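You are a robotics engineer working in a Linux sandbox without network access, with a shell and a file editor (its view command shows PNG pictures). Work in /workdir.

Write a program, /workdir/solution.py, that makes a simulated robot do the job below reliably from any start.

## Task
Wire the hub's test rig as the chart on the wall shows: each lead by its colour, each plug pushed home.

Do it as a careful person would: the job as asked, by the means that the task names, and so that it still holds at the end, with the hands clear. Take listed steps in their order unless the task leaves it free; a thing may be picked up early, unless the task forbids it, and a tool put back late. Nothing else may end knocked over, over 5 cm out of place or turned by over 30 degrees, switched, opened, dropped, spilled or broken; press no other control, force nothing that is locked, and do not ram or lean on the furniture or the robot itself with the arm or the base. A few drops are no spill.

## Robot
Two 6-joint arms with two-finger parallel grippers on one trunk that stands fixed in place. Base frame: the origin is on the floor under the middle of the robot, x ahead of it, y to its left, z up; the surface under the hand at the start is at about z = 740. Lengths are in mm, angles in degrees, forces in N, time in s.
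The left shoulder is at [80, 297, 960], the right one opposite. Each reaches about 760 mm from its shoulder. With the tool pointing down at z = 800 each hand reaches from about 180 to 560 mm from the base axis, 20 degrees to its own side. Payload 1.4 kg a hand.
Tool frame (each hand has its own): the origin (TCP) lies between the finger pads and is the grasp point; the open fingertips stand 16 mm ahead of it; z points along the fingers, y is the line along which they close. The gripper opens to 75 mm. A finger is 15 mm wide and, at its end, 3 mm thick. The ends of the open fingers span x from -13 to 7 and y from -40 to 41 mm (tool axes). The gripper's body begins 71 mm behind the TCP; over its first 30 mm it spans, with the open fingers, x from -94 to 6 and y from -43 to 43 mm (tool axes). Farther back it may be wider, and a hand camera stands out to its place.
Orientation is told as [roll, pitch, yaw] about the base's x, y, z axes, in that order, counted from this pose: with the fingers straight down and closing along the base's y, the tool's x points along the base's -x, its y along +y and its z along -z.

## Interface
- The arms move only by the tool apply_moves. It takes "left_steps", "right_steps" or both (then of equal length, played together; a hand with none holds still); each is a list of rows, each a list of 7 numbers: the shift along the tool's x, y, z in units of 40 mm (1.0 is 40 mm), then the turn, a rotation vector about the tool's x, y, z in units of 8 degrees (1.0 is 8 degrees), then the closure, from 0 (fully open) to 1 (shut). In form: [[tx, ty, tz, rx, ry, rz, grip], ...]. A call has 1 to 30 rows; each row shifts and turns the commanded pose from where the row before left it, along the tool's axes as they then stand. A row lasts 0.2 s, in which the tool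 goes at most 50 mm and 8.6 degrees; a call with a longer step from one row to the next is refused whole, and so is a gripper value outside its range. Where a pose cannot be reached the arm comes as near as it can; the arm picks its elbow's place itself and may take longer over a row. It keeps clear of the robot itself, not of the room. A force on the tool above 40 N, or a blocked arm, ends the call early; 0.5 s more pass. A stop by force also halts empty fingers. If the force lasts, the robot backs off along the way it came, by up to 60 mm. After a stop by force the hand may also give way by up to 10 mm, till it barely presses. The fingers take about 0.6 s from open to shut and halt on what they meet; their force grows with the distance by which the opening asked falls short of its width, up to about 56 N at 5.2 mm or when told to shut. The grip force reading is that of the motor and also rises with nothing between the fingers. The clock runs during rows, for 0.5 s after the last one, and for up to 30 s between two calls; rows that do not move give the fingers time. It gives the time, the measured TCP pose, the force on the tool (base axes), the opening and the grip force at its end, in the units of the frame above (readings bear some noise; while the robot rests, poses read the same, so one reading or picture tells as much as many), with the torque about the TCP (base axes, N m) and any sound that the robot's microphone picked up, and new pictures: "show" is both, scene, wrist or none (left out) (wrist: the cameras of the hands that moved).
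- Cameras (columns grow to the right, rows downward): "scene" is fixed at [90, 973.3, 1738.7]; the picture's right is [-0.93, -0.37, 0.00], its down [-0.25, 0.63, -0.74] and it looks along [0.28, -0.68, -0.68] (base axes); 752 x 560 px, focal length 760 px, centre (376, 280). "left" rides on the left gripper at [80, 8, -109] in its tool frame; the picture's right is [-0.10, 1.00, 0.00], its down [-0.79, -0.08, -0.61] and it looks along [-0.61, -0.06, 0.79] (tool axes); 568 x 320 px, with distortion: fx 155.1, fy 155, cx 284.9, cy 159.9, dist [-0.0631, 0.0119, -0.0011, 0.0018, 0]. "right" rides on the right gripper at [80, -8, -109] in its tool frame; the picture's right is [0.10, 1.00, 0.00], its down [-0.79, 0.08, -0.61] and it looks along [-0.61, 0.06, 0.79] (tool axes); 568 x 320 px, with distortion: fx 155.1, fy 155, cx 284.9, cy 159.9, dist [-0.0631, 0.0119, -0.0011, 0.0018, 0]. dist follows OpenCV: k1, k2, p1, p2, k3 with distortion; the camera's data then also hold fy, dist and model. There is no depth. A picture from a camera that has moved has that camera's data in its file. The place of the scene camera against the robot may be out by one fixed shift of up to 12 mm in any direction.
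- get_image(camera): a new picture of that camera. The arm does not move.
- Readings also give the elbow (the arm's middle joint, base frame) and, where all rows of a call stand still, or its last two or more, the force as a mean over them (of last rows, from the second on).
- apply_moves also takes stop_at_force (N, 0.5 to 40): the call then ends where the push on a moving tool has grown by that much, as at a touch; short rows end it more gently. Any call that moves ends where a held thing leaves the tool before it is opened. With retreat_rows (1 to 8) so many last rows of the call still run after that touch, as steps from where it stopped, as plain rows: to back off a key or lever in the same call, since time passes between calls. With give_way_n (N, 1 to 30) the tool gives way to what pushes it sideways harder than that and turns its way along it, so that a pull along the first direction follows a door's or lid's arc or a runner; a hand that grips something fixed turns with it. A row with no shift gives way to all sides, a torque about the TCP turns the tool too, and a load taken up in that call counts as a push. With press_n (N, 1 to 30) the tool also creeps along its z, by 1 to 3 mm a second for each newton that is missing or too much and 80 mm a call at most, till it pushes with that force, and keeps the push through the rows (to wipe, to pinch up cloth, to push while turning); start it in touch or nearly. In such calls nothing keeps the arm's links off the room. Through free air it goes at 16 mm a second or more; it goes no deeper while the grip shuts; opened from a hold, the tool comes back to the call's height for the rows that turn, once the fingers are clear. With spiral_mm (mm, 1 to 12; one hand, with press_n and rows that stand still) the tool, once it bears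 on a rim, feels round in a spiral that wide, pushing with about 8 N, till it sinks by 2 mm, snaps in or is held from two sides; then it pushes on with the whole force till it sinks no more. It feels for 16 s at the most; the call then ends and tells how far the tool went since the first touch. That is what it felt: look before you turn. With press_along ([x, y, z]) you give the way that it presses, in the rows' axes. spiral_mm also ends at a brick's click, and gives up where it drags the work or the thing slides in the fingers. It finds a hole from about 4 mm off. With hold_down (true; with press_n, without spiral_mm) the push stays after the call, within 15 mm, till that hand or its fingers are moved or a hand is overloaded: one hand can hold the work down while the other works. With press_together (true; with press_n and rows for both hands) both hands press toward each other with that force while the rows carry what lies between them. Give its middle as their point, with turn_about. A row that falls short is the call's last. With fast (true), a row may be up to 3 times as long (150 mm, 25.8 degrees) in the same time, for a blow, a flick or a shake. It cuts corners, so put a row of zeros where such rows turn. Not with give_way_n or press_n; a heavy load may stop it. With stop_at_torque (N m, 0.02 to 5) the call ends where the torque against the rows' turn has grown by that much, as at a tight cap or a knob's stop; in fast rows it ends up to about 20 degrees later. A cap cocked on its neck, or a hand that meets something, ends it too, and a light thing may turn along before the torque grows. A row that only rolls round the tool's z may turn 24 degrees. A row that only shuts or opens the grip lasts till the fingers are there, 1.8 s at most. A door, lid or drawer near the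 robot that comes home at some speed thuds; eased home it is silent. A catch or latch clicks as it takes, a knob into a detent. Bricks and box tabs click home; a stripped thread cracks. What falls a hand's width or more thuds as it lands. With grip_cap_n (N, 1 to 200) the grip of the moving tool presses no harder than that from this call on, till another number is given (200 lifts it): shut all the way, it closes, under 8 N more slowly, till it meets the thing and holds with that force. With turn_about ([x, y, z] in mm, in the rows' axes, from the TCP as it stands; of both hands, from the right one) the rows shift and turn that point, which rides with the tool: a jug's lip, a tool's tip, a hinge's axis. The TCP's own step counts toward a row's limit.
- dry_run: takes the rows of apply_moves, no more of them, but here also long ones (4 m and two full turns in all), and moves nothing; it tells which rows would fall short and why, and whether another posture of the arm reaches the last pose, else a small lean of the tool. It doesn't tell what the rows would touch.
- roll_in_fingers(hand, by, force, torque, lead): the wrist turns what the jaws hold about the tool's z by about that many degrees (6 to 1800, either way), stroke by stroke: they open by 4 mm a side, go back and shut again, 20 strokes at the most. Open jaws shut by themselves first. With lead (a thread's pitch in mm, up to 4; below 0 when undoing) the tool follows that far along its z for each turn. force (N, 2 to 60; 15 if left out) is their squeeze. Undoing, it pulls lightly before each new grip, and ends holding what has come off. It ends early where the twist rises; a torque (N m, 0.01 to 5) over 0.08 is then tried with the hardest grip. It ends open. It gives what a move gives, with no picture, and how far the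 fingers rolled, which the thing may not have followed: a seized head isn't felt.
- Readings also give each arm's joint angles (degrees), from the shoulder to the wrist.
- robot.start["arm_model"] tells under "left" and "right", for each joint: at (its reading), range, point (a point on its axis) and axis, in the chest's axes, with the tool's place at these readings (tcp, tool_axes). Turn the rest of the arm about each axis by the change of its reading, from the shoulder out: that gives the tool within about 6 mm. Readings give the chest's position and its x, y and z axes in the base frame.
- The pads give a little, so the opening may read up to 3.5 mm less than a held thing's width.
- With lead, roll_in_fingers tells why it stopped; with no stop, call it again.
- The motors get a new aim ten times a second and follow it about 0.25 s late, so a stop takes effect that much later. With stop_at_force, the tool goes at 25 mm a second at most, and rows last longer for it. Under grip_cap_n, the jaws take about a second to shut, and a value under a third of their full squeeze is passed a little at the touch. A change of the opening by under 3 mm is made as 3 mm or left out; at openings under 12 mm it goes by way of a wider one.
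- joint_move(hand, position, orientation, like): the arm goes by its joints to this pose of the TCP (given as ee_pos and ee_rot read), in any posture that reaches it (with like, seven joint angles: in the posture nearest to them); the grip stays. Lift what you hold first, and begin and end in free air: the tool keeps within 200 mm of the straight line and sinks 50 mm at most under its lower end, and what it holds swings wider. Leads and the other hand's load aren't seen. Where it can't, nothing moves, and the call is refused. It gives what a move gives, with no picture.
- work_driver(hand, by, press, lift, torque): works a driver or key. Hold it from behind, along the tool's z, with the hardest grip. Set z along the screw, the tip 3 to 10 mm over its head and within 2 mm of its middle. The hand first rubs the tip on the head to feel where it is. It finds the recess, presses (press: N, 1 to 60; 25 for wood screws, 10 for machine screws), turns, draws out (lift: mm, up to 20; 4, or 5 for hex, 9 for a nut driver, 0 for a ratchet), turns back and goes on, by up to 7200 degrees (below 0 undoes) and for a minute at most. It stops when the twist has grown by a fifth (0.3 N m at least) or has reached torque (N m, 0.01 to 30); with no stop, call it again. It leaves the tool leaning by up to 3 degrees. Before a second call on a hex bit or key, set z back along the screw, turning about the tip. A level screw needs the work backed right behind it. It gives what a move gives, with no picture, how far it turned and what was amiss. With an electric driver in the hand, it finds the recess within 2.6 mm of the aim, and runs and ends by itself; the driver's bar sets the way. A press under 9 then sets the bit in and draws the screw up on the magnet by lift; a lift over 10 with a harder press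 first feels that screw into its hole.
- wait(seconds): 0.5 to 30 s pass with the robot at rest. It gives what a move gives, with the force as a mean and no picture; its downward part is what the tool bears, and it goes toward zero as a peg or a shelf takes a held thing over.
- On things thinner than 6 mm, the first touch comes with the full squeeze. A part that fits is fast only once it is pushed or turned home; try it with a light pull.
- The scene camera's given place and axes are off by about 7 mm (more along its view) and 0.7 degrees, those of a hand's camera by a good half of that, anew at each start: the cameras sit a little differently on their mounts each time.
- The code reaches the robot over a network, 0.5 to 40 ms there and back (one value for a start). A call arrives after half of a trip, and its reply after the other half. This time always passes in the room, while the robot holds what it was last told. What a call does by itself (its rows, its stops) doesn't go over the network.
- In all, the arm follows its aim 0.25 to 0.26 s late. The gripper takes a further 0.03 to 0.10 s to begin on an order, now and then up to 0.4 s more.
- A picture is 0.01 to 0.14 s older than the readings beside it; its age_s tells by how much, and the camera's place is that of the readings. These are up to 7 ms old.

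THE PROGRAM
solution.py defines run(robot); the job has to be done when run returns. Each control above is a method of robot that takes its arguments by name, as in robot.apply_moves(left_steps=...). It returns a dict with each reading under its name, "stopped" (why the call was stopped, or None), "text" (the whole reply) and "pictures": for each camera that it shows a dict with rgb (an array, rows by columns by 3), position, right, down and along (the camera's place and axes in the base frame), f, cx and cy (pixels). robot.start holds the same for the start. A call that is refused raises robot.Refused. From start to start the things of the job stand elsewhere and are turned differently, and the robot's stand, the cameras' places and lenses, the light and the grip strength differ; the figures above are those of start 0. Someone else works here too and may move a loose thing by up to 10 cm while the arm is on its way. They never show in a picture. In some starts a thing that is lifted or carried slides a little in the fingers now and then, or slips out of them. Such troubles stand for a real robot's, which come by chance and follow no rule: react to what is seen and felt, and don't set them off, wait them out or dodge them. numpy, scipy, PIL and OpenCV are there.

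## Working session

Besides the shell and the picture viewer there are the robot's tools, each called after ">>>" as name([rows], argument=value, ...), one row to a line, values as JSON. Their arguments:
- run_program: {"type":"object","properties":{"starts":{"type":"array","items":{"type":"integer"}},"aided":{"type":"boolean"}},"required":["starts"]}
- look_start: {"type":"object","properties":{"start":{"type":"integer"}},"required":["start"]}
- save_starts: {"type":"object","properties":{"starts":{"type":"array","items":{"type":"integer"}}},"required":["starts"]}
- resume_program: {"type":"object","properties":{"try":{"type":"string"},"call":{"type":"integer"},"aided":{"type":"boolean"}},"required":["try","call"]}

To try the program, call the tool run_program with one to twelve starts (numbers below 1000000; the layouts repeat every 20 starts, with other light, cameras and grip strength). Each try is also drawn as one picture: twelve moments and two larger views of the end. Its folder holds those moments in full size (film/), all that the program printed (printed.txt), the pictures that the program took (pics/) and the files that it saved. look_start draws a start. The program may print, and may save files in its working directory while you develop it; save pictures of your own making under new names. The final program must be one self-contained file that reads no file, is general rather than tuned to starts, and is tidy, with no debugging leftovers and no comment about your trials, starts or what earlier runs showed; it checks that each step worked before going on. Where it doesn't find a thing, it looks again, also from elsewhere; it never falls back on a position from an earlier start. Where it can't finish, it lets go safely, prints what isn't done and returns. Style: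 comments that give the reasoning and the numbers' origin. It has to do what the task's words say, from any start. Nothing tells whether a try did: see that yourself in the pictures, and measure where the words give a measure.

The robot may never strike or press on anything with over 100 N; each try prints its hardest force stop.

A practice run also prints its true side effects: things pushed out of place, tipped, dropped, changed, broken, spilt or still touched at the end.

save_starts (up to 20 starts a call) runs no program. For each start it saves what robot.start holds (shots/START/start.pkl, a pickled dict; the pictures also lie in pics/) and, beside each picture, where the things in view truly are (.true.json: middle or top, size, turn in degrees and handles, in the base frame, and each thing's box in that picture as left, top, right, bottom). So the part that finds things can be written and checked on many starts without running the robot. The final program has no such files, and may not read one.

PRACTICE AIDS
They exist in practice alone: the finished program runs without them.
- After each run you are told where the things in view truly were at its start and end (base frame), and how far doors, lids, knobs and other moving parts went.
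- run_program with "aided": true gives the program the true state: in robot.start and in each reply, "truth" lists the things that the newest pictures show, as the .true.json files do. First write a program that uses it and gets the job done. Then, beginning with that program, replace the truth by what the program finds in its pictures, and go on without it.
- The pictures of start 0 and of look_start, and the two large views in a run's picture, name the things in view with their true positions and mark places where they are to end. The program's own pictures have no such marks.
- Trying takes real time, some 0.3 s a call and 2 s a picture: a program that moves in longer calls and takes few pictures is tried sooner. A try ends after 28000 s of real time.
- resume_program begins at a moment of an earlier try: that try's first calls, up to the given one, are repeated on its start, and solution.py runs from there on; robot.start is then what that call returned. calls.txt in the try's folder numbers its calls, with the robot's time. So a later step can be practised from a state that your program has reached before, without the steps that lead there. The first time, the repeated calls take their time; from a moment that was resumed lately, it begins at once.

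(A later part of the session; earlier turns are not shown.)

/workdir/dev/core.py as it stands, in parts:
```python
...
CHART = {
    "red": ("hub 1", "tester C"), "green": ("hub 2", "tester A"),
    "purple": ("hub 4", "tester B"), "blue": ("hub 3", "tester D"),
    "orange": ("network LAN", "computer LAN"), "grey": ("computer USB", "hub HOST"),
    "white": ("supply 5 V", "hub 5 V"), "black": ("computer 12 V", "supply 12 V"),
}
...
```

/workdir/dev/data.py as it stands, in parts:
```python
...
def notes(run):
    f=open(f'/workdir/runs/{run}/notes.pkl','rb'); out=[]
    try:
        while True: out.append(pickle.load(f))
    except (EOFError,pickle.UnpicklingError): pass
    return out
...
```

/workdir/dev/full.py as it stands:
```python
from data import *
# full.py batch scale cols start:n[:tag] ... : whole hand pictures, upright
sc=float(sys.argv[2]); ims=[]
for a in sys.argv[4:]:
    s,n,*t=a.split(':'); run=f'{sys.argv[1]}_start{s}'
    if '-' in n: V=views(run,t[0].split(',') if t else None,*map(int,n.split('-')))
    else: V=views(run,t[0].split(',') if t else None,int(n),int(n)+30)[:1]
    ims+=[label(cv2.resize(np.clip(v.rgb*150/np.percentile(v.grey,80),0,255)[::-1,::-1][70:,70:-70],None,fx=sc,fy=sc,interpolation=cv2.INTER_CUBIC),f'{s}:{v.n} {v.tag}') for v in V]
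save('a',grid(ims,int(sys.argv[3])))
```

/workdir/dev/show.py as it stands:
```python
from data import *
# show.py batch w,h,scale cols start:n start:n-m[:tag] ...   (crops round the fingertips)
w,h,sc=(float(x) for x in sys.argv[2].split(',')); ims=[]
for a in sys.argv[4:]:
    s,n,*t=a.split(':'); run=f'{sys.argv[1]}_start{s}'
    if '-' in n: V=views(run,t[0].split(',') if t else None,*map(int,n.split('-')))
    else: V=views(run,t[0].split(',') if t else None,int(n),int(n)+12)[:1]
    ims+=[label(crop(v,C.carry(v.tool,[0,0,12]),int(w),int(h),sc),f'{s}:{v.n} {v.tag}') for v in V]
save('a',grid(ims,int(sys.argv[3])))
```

View /workdir/dev/a.png

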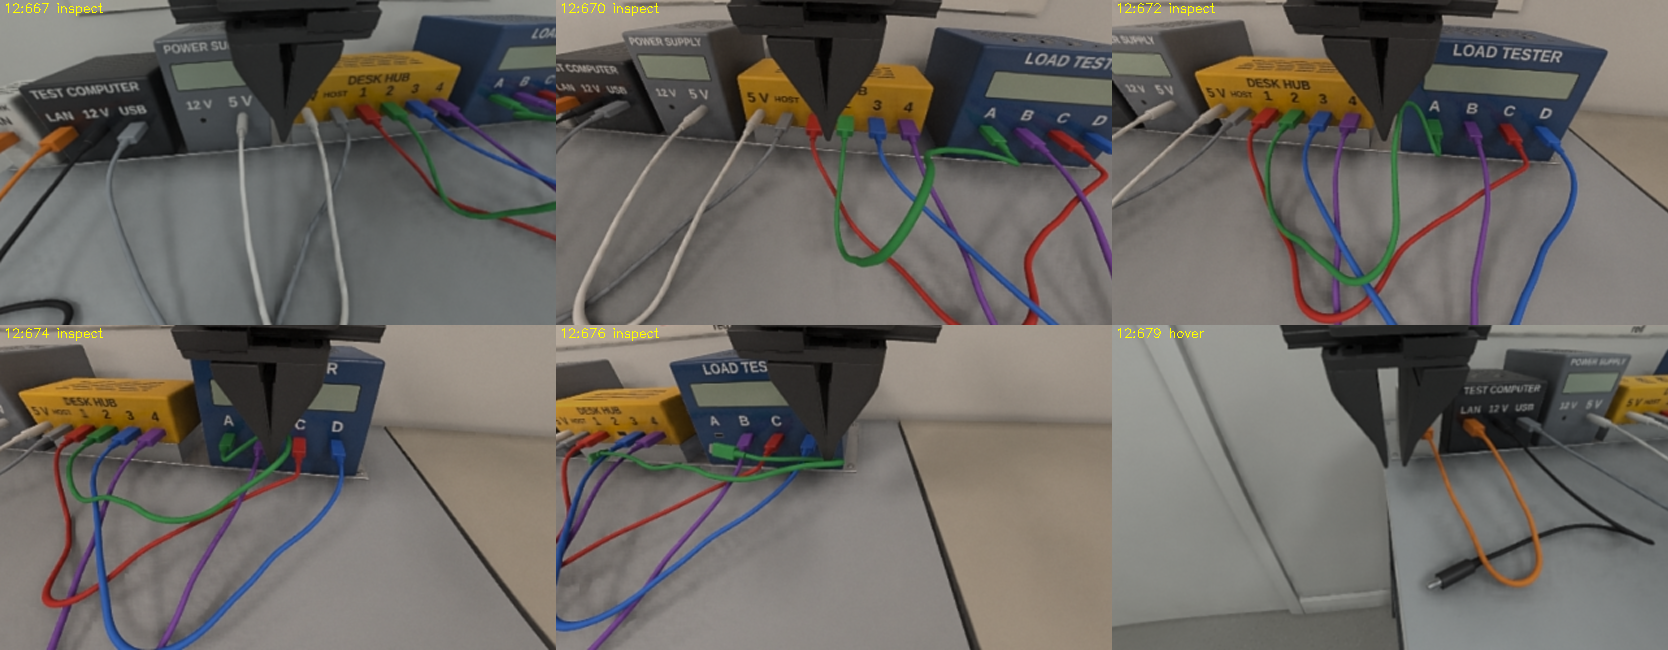

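```bash
cd /workdir/dev && python full.py 019 1.0 4 12:203 12:237 12:268 12:298 12:319 12:508 12:541 12:644 12:646 12:648 12:650 12:657 3:630 3:641 3:643 3:645 19:644 19:648 19:666 19:668
```

```text
(no output)
```

View /workdir/dev/a.png

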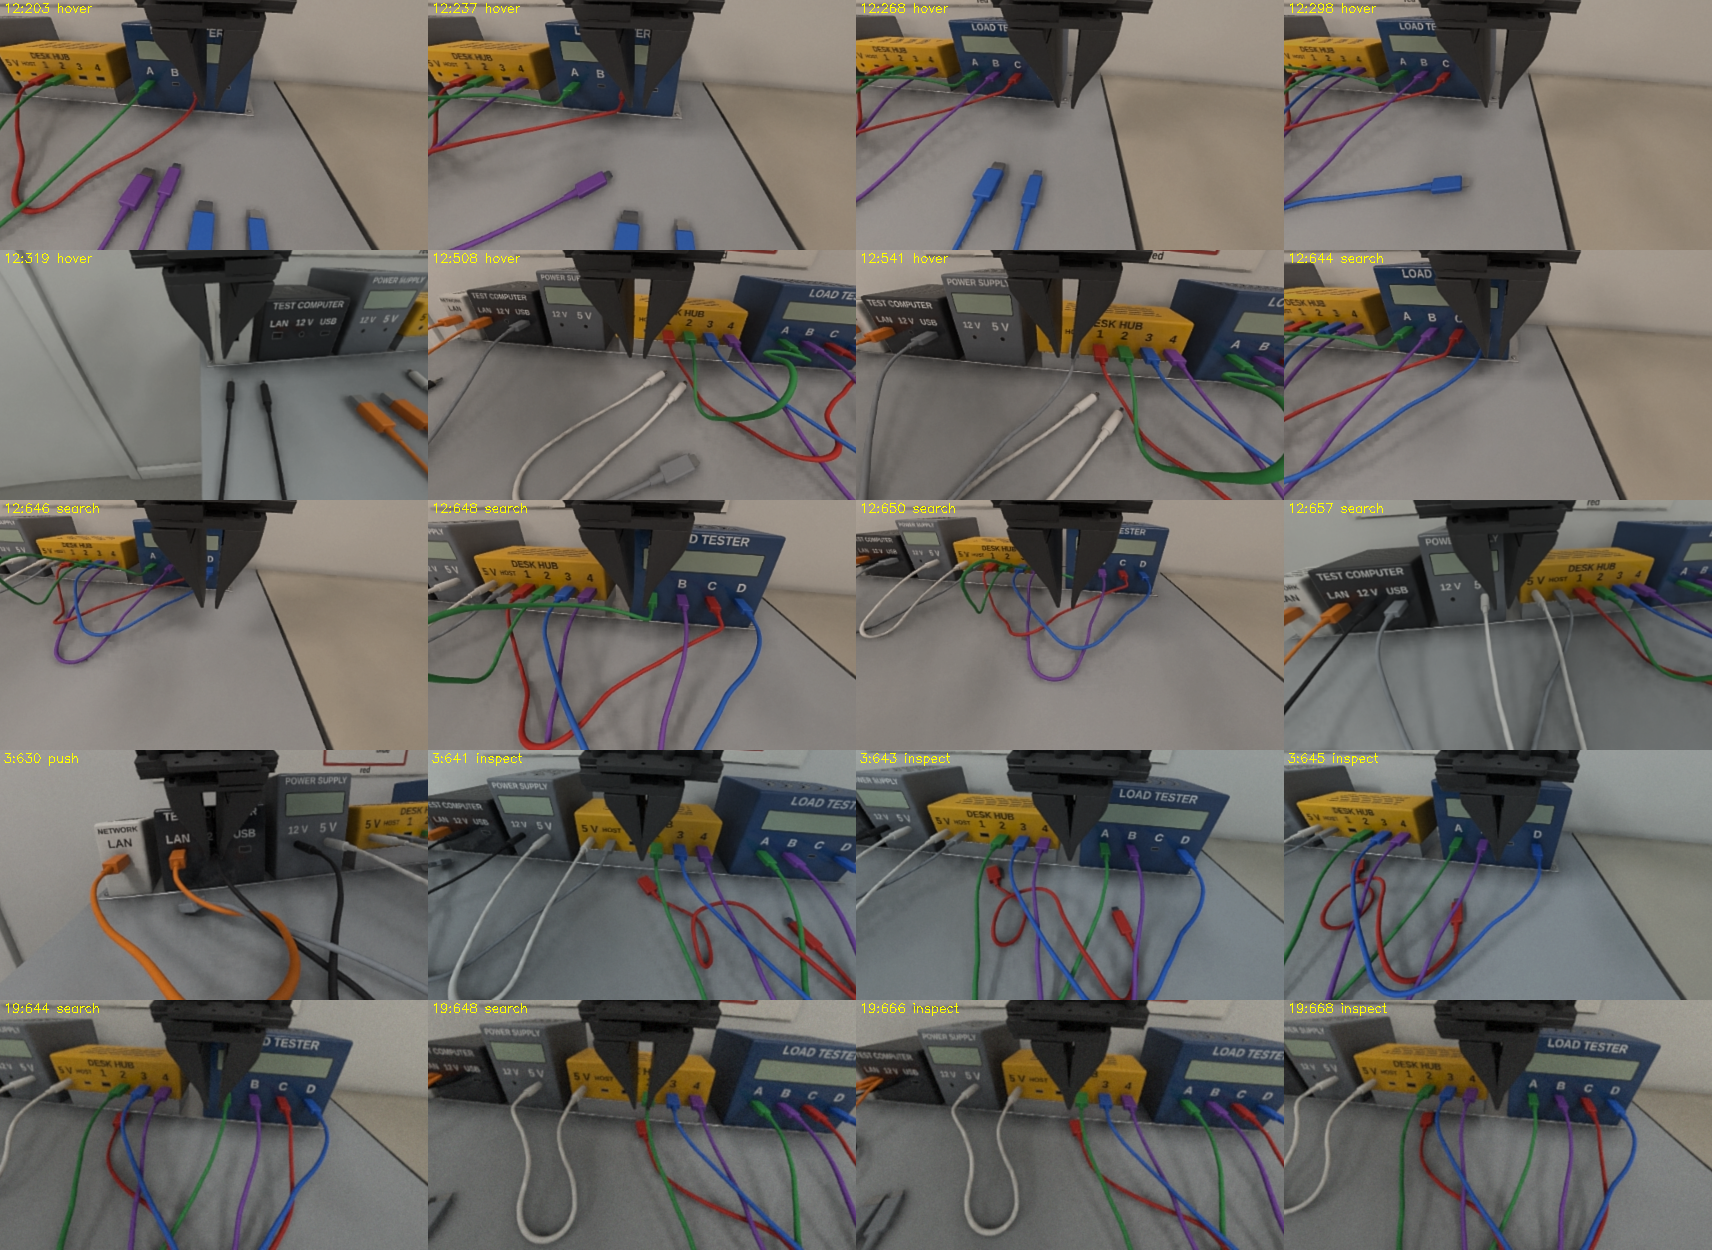

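```bash
cd /workdir/dev && python full.py 019 0.9 5 3:206 3:229 3:259 3:281 3:309 3:459 3:514-536:search 19:284 19:305 19:440 19:445-483:search 19:522
```

```text
(no output)
```

View /workdir/dev/a.png

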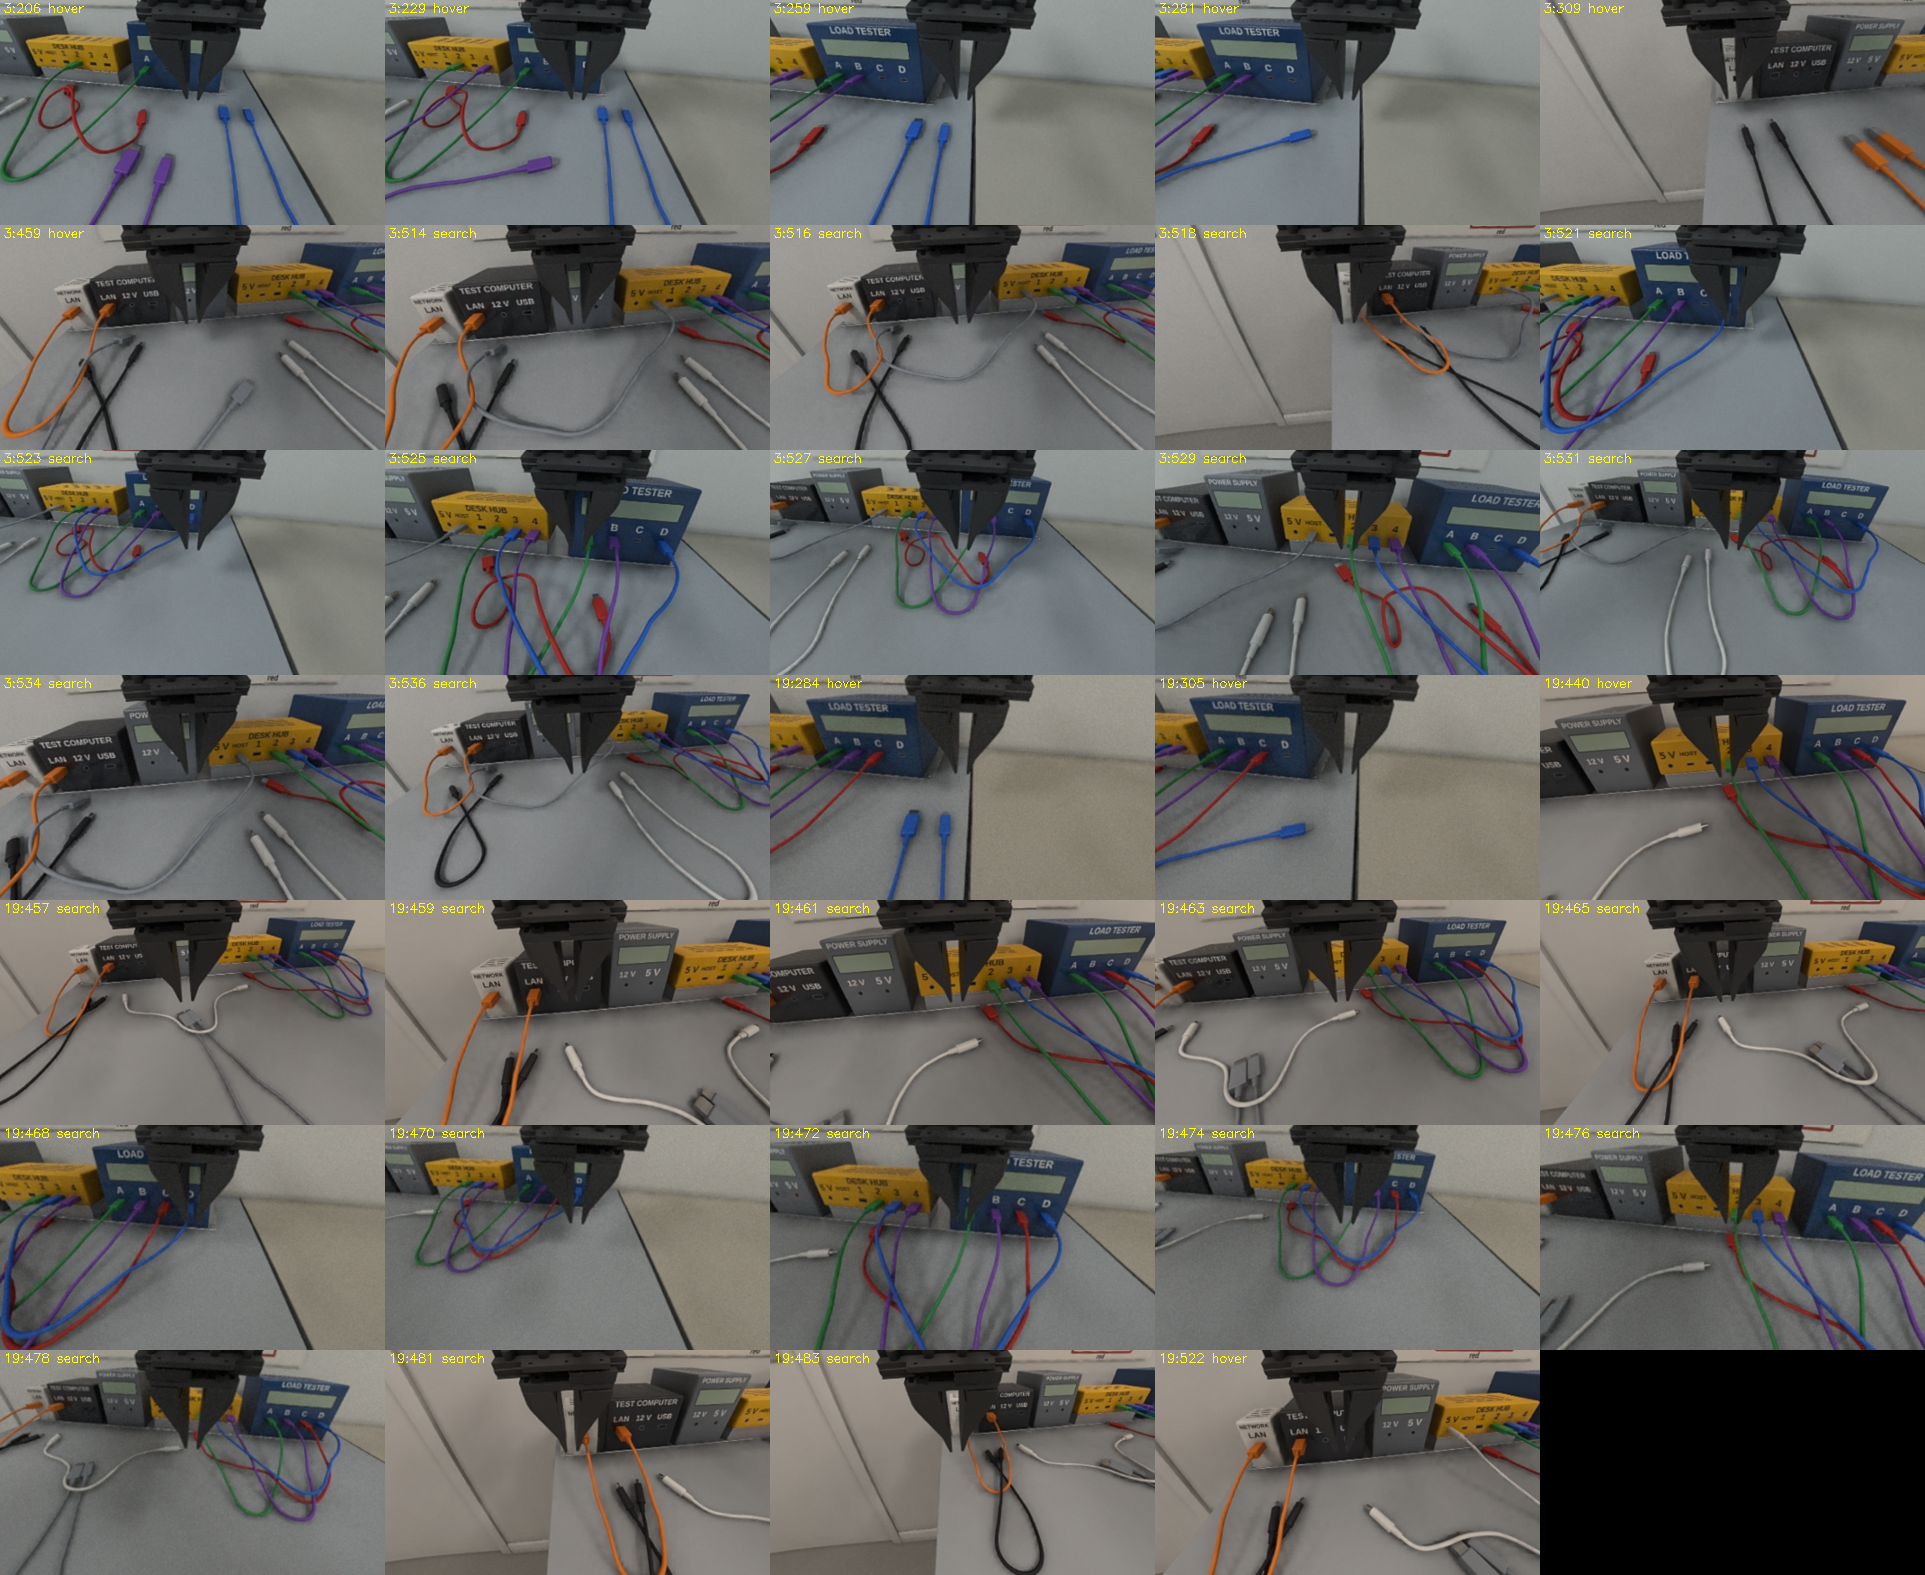

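```bash
cd /workdir/dev && python full.py 019 0.9 5 3:83-206:hover,far,lay,push,above 19:154-260:hover,far,lay,push
```

```text
(no output)
```

View /workdir/dev/a.png

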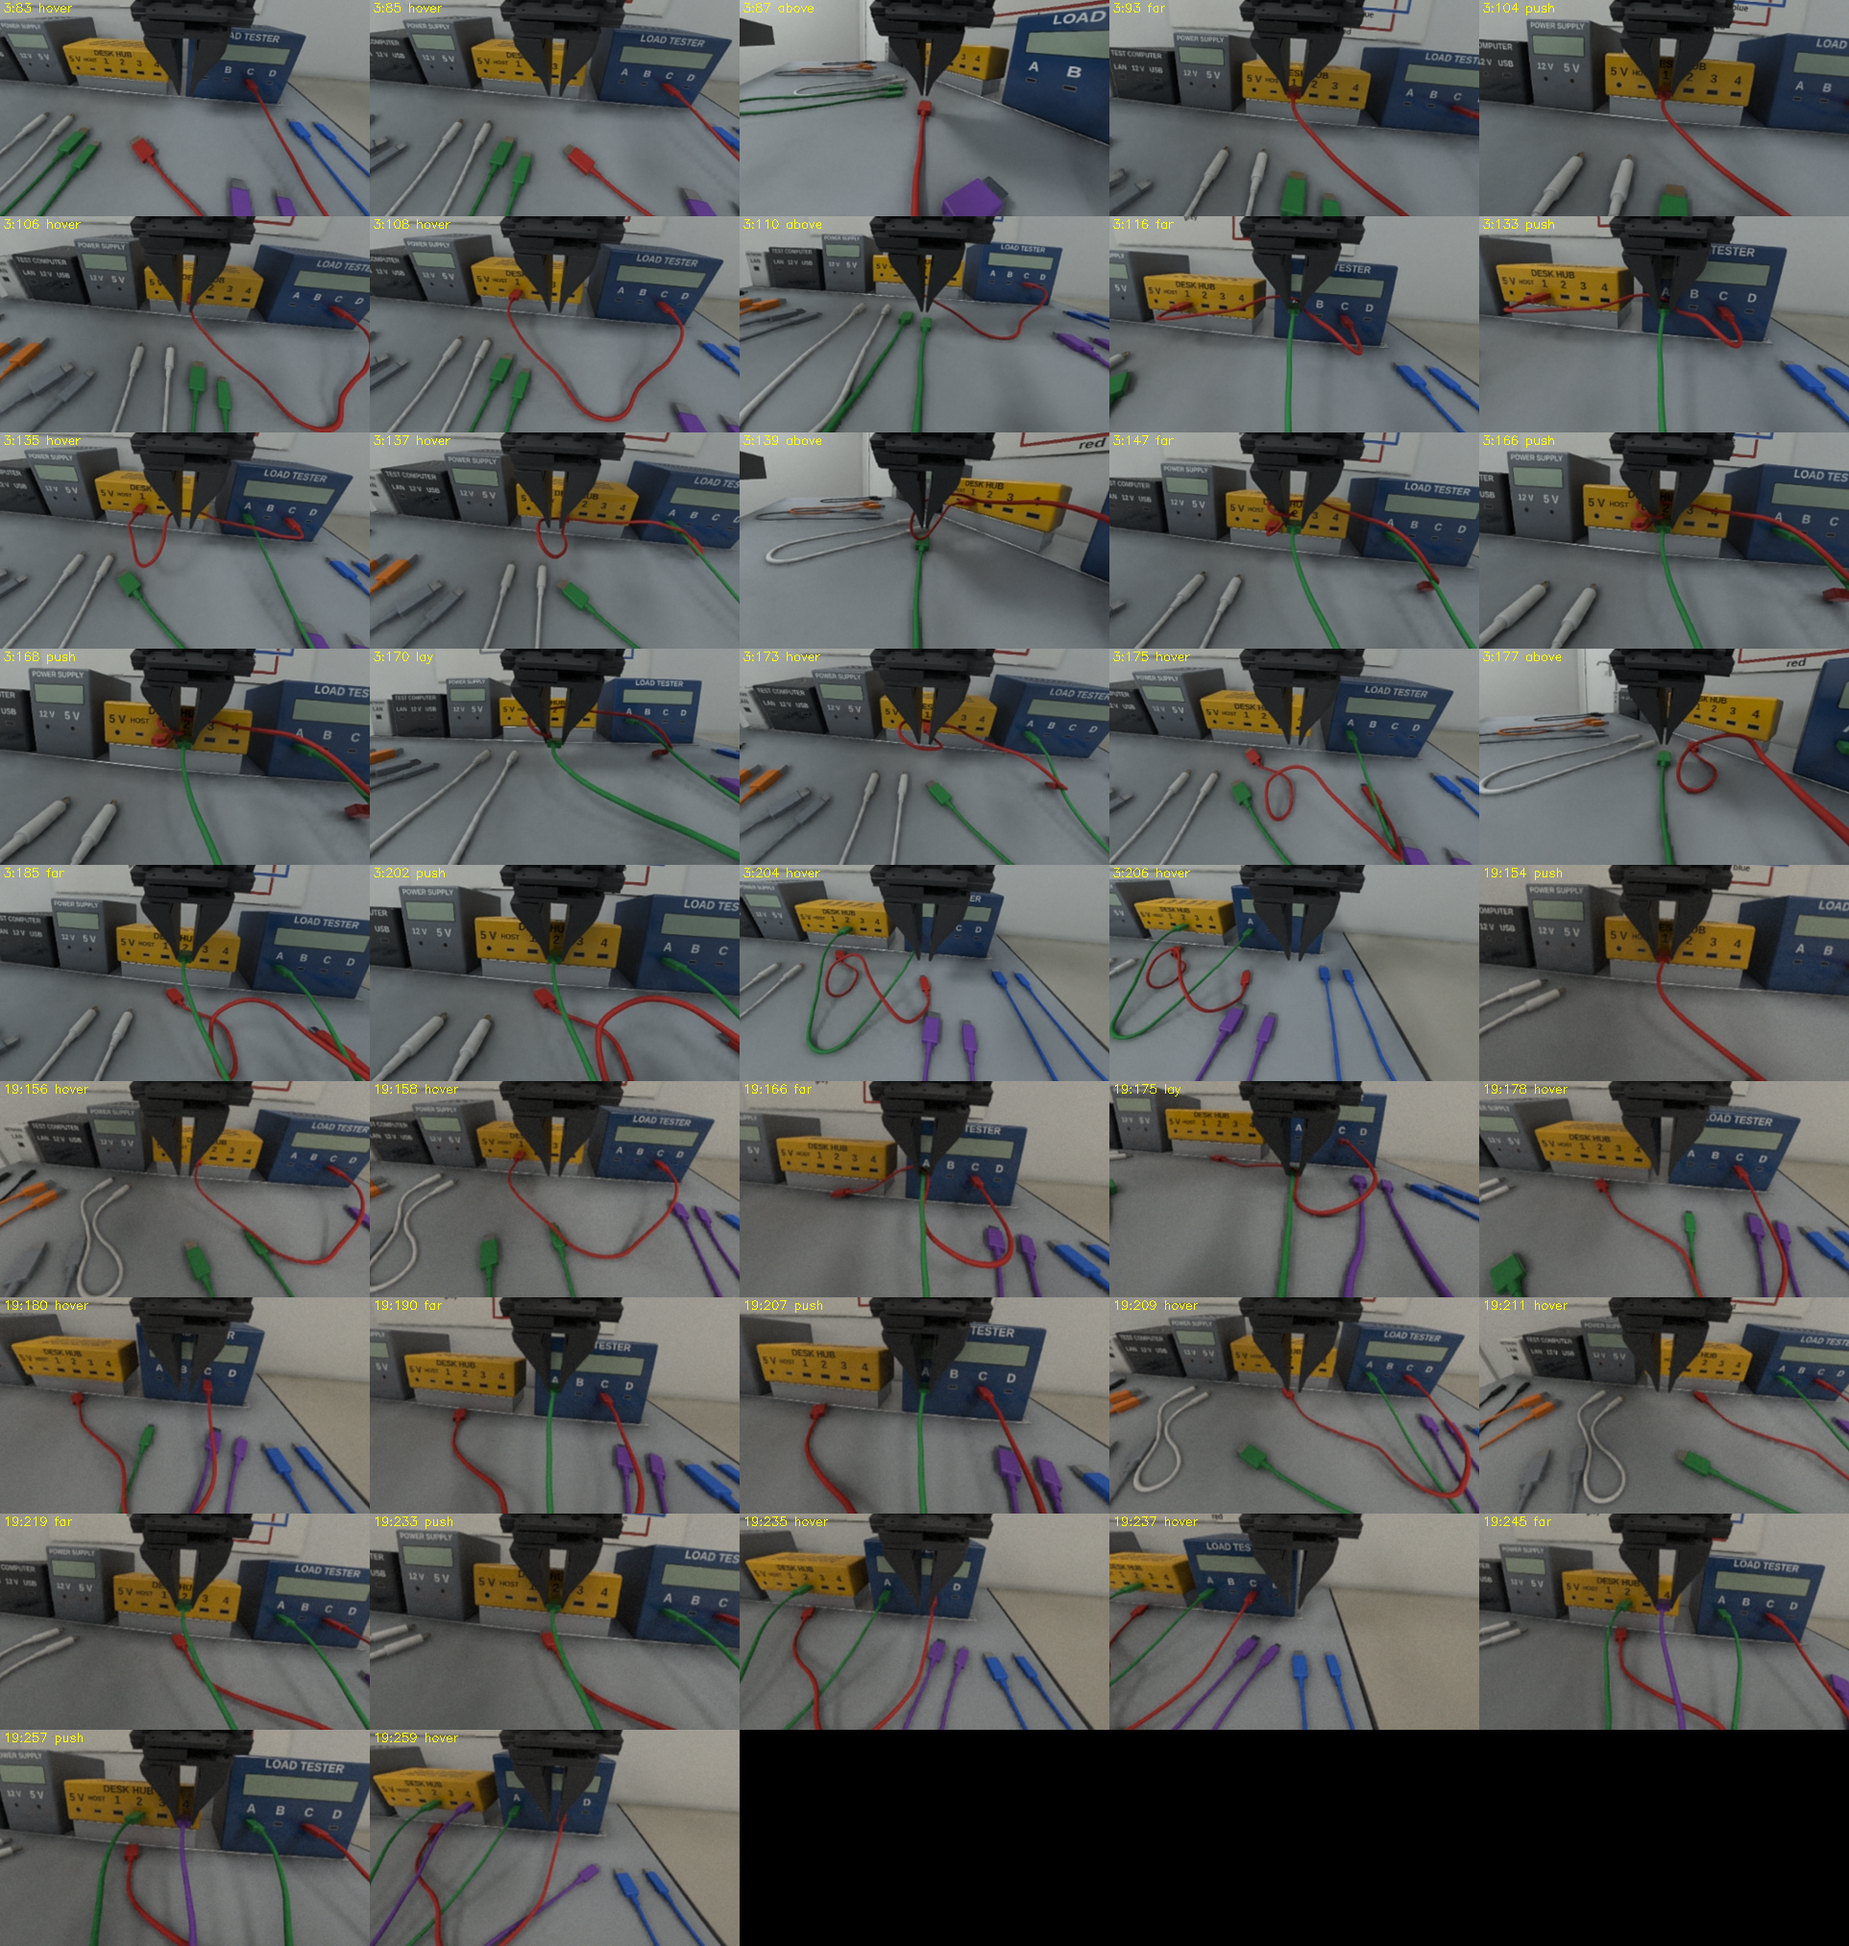

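```bash
cd /workdir/dev && python - <<'EOF'
from data import *
import re
N=notes('019_start3')
k=[k for k in N if k['n']==108][0]
for t in k['truth']: print(t)
print()
for s in (1,3,4,5,8,10,12,14,15,17,18,19):
    N=notes(f'019_start{s}'); L=open(f'/workdir/runs/019_start{s}/out.txt').read()
    done={m[2]:int(m[1]) for m in re.finditer(r'(\d+) DONE (.*?) \d+ [\d.]+\n',L)}
    out=[]
    for c,ss in C.CHART.items():
        if all(x in done for x in ss):
            n=max(done[x] for x in ss)
            k=next((k for k in N if k['n']>n+1 and k['tag']=='hover'),N[-1])
            t=[t for t in k['truth'] if t['name']==c+' test lead']
            if t: t=t[0]; out.append(f"{c[:3]} z{t['centre'][2]-t['size'][2]/2-788:.0f}..{t['centre'][2]+t['size'][2]/2-788:.0f}")
    print(s,out)
EOF
```

```text
{'name': 'black test lead', 'centre': [372.0, 305.0, 742.0], 'corners': [[313.0, 313.0, 742.0], [317.0, 281.0, 742.0], [447.0, 293.0, 745.0], [443.0, 333.0, 745.0]], 'top_z': 745.0}
{'name': 'black round plug', 'centre': [464.0, 335.0, 745.0], 'size': [10.0, 10.0, 46.0], 'yaw': -84.0, 'tilt': 90, 'foot_top_z': [740.0, 750.0]}
{'name': 'black round plug', 'centre': [468.0, 295.0, 745.0], 'size': [10.0, 10.0, 46.0], 'yaw': -84.0, 'tilt': 90, 'foot_top_z': [740.0, 750.0]}
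{'name': 'orange test lead', 'centre': [331.0, 177.0, 743.0], 'corners': [[272.0, 184.0, 746.0], [277.0, 156.0, 744.0], [407.0, 167.0, 746.0], [401.0, 206.0, 746.0]], 'top_z': 746.0}
{'name': 'orange network plug', 'centre': [423.0, 209.0, 746.0], 'size': [14.0, 12.0, 49.0], 'yaw': -83.0, 'tilt': 90, 'foot_top_z': [740.0, 752.0]}
{'name': 'orange network plug', 'centre': [429.0, 170.0, 746.0], 'size': [14.0, 12.0, 49.0], 'yaw': -83.0, 'tilt': 90, 'foot_top_z': [740.0, 752.0]}
{'name': 'grey test lead', 'centre': [303.0, 139.0, 743.0], 'corners': [[230.0, 147.0, 742.0], [383.0, 91.0, 743.0], [387.0, 127.0, 745.0], [239.0, 173.0, 742.0]], 'top_z': 745.0}
{'name': 'grey wide plug', 'centre': [405.0, 117.0, 744.0], 'size': [16.0, 8.0, 45.0], 'yaw': -118.0, 'tilt': 89, 'foot_top_z': [740.0, 749.0]}
{'name': 'grey narrow plug', 'centre': [402.0, 85.0, 743.0], 'size': [12.0, 7.0, 42.0], 'yaw': -108.0, 'tilt': 90, 'foot_top_z': [740.0, 747.0]}
{'name': 'white test lead', 'centre': [354.0, 6.0, 742.0], 'corners': [[294.0, 13.0, 742.0], [298.0, -19.0, 742.0], [428.0, -6.0, 745.0], [424.0, 34.0, 745.0]], 'top_z': 745.0}
{'name': 'white round plug', 'centre': [445.0, 36.0, 745.0], 'size': [10.0, 10.0, 46.0], 'yaw': -84.0, 'tilt': 90, 'foot_top_z': [740.0, 750.0]}
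{'name': 'white round plug', 'centre': [449.0, -4.0, 745.0], 'size': [10.0, 10.0, 46.0], 'yaw': -84.0, 'tilt': 90, 'foot_top_z': [740.0, 750.0]}
{'name': 'green test lead', 'centre': [312.0, -42.0, 742.0], 'corners': [[238.0, -45.0, 742.0], [393.0, -64.0, 743.0], [406.0, -37.0, 744.0], [239.0, -17.0, 742.0]], 'top_z': 744.0}
{'name': 'green wide plug', 'centre': [427.0, -38.0, 744.0], 'size': [16.0, 8.0, 45.0], 'yaw': -94.0, 'tilt': 90, 'foot_top_z': [740.0, 748.0]}
{'name': 'green narrow plug', 'centre': [412.0, -65.0, 743.0], 'size': [12.0, 7.0, 42.0], 'yaw': -93.0, 'tilt': 90, 'foot_top_z': [740.0, 747.0]}
{'name': 'red test lead', 'centre': [443.0, -147.0, 766.0], 'corners': [[453.0, -55.0, 774.0], [461.0, -248.0, 779.0], [507.0, -268.0, 788.0], [507.0, -25.0, 788.0]], 'top_z': 788.0}
Traceback (most recent call last):
  File "<stdin>", line 16, in <module>
KeyError: 'size'
```

```bash
cd /workdir/dev && python - <<'EOF'
from data import *
import re
for s in (1,3,4,5,8,10,12,14,15,17,18,19):
    N=notes(f'019_start{s}'); L=open(f'/workdir/runs/019_start{s}/out.txt').read()
    done={}
    for m in re.finditer(r'(\d+) DONE (.*?) \d+ [\d.]+\n',L): done.setdefault(m[2],int(m[1]))
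    out=[]
    for c,ss in C.CHART.items():
        if all(x in done for x in ss):
            n=max(done[x] for x in ss)
            k=next((k for k in N if k['n']>n+1 and k['tag']=='hover'),N[-1])
            t=[t for t in k['truth'] if t['name']==c+' test lead']
            if t: t=t[0]; out.append(f"{c[:3]} c{t['centre'][2]-788:.0f} top{t['top_z']-788:.0f} "+'/'.join(f'{p[2]-788:.0f}' for p in t['corners']))
    print(s,' | '.join(out))
EOF
```

```text
1 red c-22 top0 -14/-11/-1/0 | gre c-23 top-1 -44/-43/-1/-1 | ora c-22 top-1 -42/-41/-1/-1 | gre c-23 top-1 -42/-41/-1/-1 | whi c-22 top-1 -41/-45/-2/-1
3 red c-22 top0 -14/-9/0/0 | gre c-22 top0 -44/-43/-1/0 | ora c-17 top0 -30/-30/0/0 | whi c-18 top1 -37/-40/1/0 | bla c-20 top1 -42/-46/0/1
4 red c-23 top-1 -15/-12/-1/-1 | gre c-21 top0 -44/-43/0/0 | ora c-19 top0 -39/-39/0/0 | gre c-23 top0 -42/-40/0/-2 | whi c-18 top0 -37/-35/0/-2 | bla c-23 top0 -43/-44/0/-1
5 red c-22 top0 -13/-12/-1/0 | gre c-23 top0 -44/-43/0/-2 | ora c-7 top8 1/7/0/0 | gre c-22 top0 -42/-41/-1/0 | whi c-20 top-1 -39/-40/-1/-1 | bla c-19 top0 -38/-36/0/0
8 red c-23 top-1 -8/-17/-1/-1 | gre c-20 top0 -40/-38/0/0 | ora c-21 top0 -41/-40/-1/0 | gre c-22 top0 -42/-41/0/0 | whi c-20 top-1 -38/-41/-2/-1 | bla c-21 top0 -42/-40/0/-1
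10 red c-21 top1 -15/-8/1/0 | gre c-22 top0 -44/-43/0/0 | ora c-19 top0 -39/-39/0/0 | gre c-22 top0 -42/-41/0/-1 | whi c-18 top0 -33/-39/-2/0
12 red c-23 top-1 -16/-11/-1/-1 | gre c-22 top0 -44/-43/0/-1 | ora c-20 top0 -40/-39/0/0 | gre c-22 top0 -33/-41/0/0 | whi c-22 top-1 -42/-45/-1/-1
14 red c-22 top-1 -15/-11/-1/-1 | gre c-22 top0 -44/-43/0/0 | ora c-23 top-1 -44/-43/-1/-1 | gre c-23 top-1 -42/-41/-1/-1 | whi c-19 top0 -37/-41/-2/0 | bla c-13 top0 -17/-28/0/0
15 red c-22 top1 -13/-11/-1/1 | gre c-22 top0 -44/-43/0/-1 | ora c-21 top0 -41/-40/0/0 | gre c-23 top0 -42/-41/0/-2 | whi c-20 top0 -39/-42/-1/0 | bla c-17 top-1 -33/-35/-1/-1
17 red c-22 top0 -4/-25/0/-1 | gre c-22 top0 -44/-43/0/-1 | ora c-22 top-1 -43/-41/-1/-1 | gre c-22 top0 -34/-41/0/-1
18 red c-23 top0 -10/-13/-1/0 | gre c-24 top0 -45/-43/0/0
19 red c-23 top0 -13/-13/0/0 | gre c-23 top0 -43/-45/0/0 | ora c-21 top1 -42/-41/0/1 | whi c-18 top-1 -39/-36/-1/-1
```

```bash
cd /workdir/dev && python full.py 019 0.9 5 8:184-372:hover,lay,shut,far
```

```text
(no output)
```

View /workdir/dev/a.png

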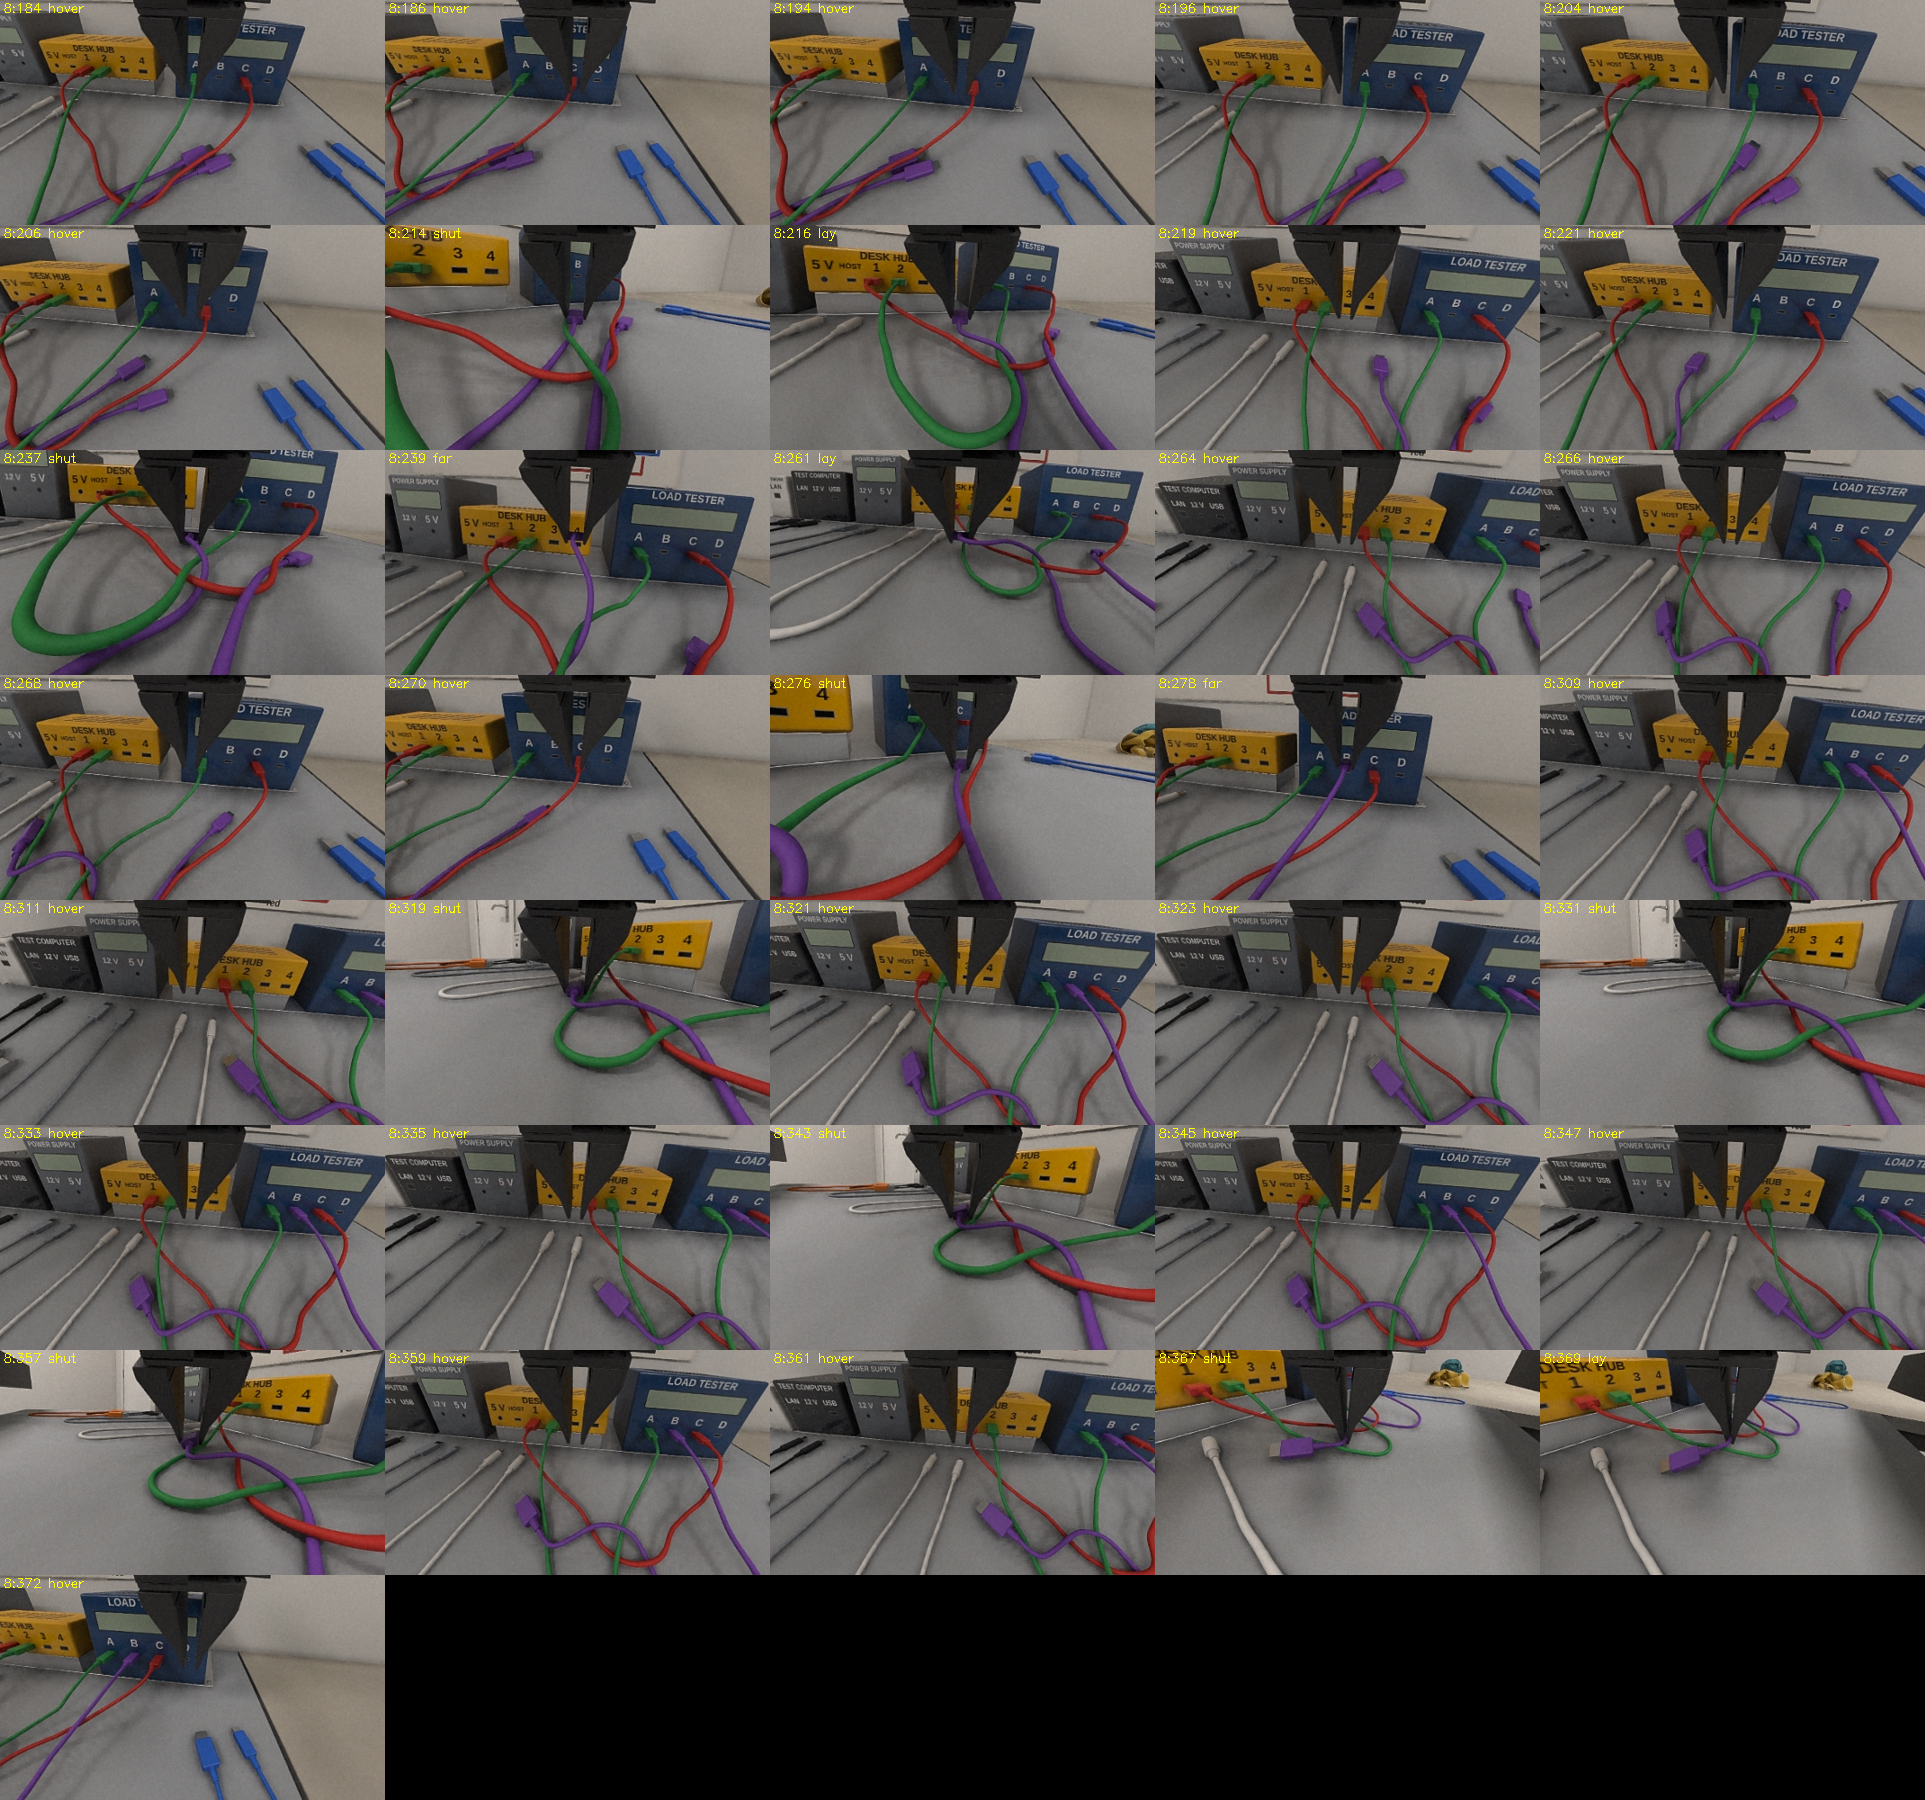

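```bash
cd /workdir/dev && python show.py 019 100,80,3 6 8:311-358:above,down,shut 18:174-198:above,down,shut 17:334-372:above,down,shut 17:460-484:above,down,shut; sed -n '/^311/,/^335/p' ../runs/019_start8/out.txt | cut -c1-200
```

```text
311 spots purple ((0.97 [ -95. -367.   34.]) (0.61 [-124. -571.  148.]) (0.39 [ -87. -594.  -31.]) (0.14 [ -69. -604.  -31.]))
311 SIGHT hub 4 (([ -97.13 -366.41   38.69] 10.59 16)) truth ()
311 GRASP right (-13.20 40.00 False) 0.51 0.51
315 down [ 0.29 -0.55 -0.16] [0.63 0.93 4.64] [-0.5  0.5  2.2]
319 shut True 16.20 0.23
323 spots purple ((0.99 [-101. -373.   35.]) (0.63 [-132. -569.  154.]) (0.51 [ -93. -588.  -25.]))
323 SIGHT hub 4 (([-102.58 -372.3    40.54] 9.56 5)) truth ()
323 GRASP right (-13.20 40.00 False) 0.71 0.71
327 down [ 0.36 -0.53 -0.14] [0.89 0.64 4.51] [-0.7 -0.2  2.1]
331 shut True 15.70 -0.30
335 spots purple ((0.99 [-105. -377.   39.]) (0.62 [-137. -571.  158.]))
```

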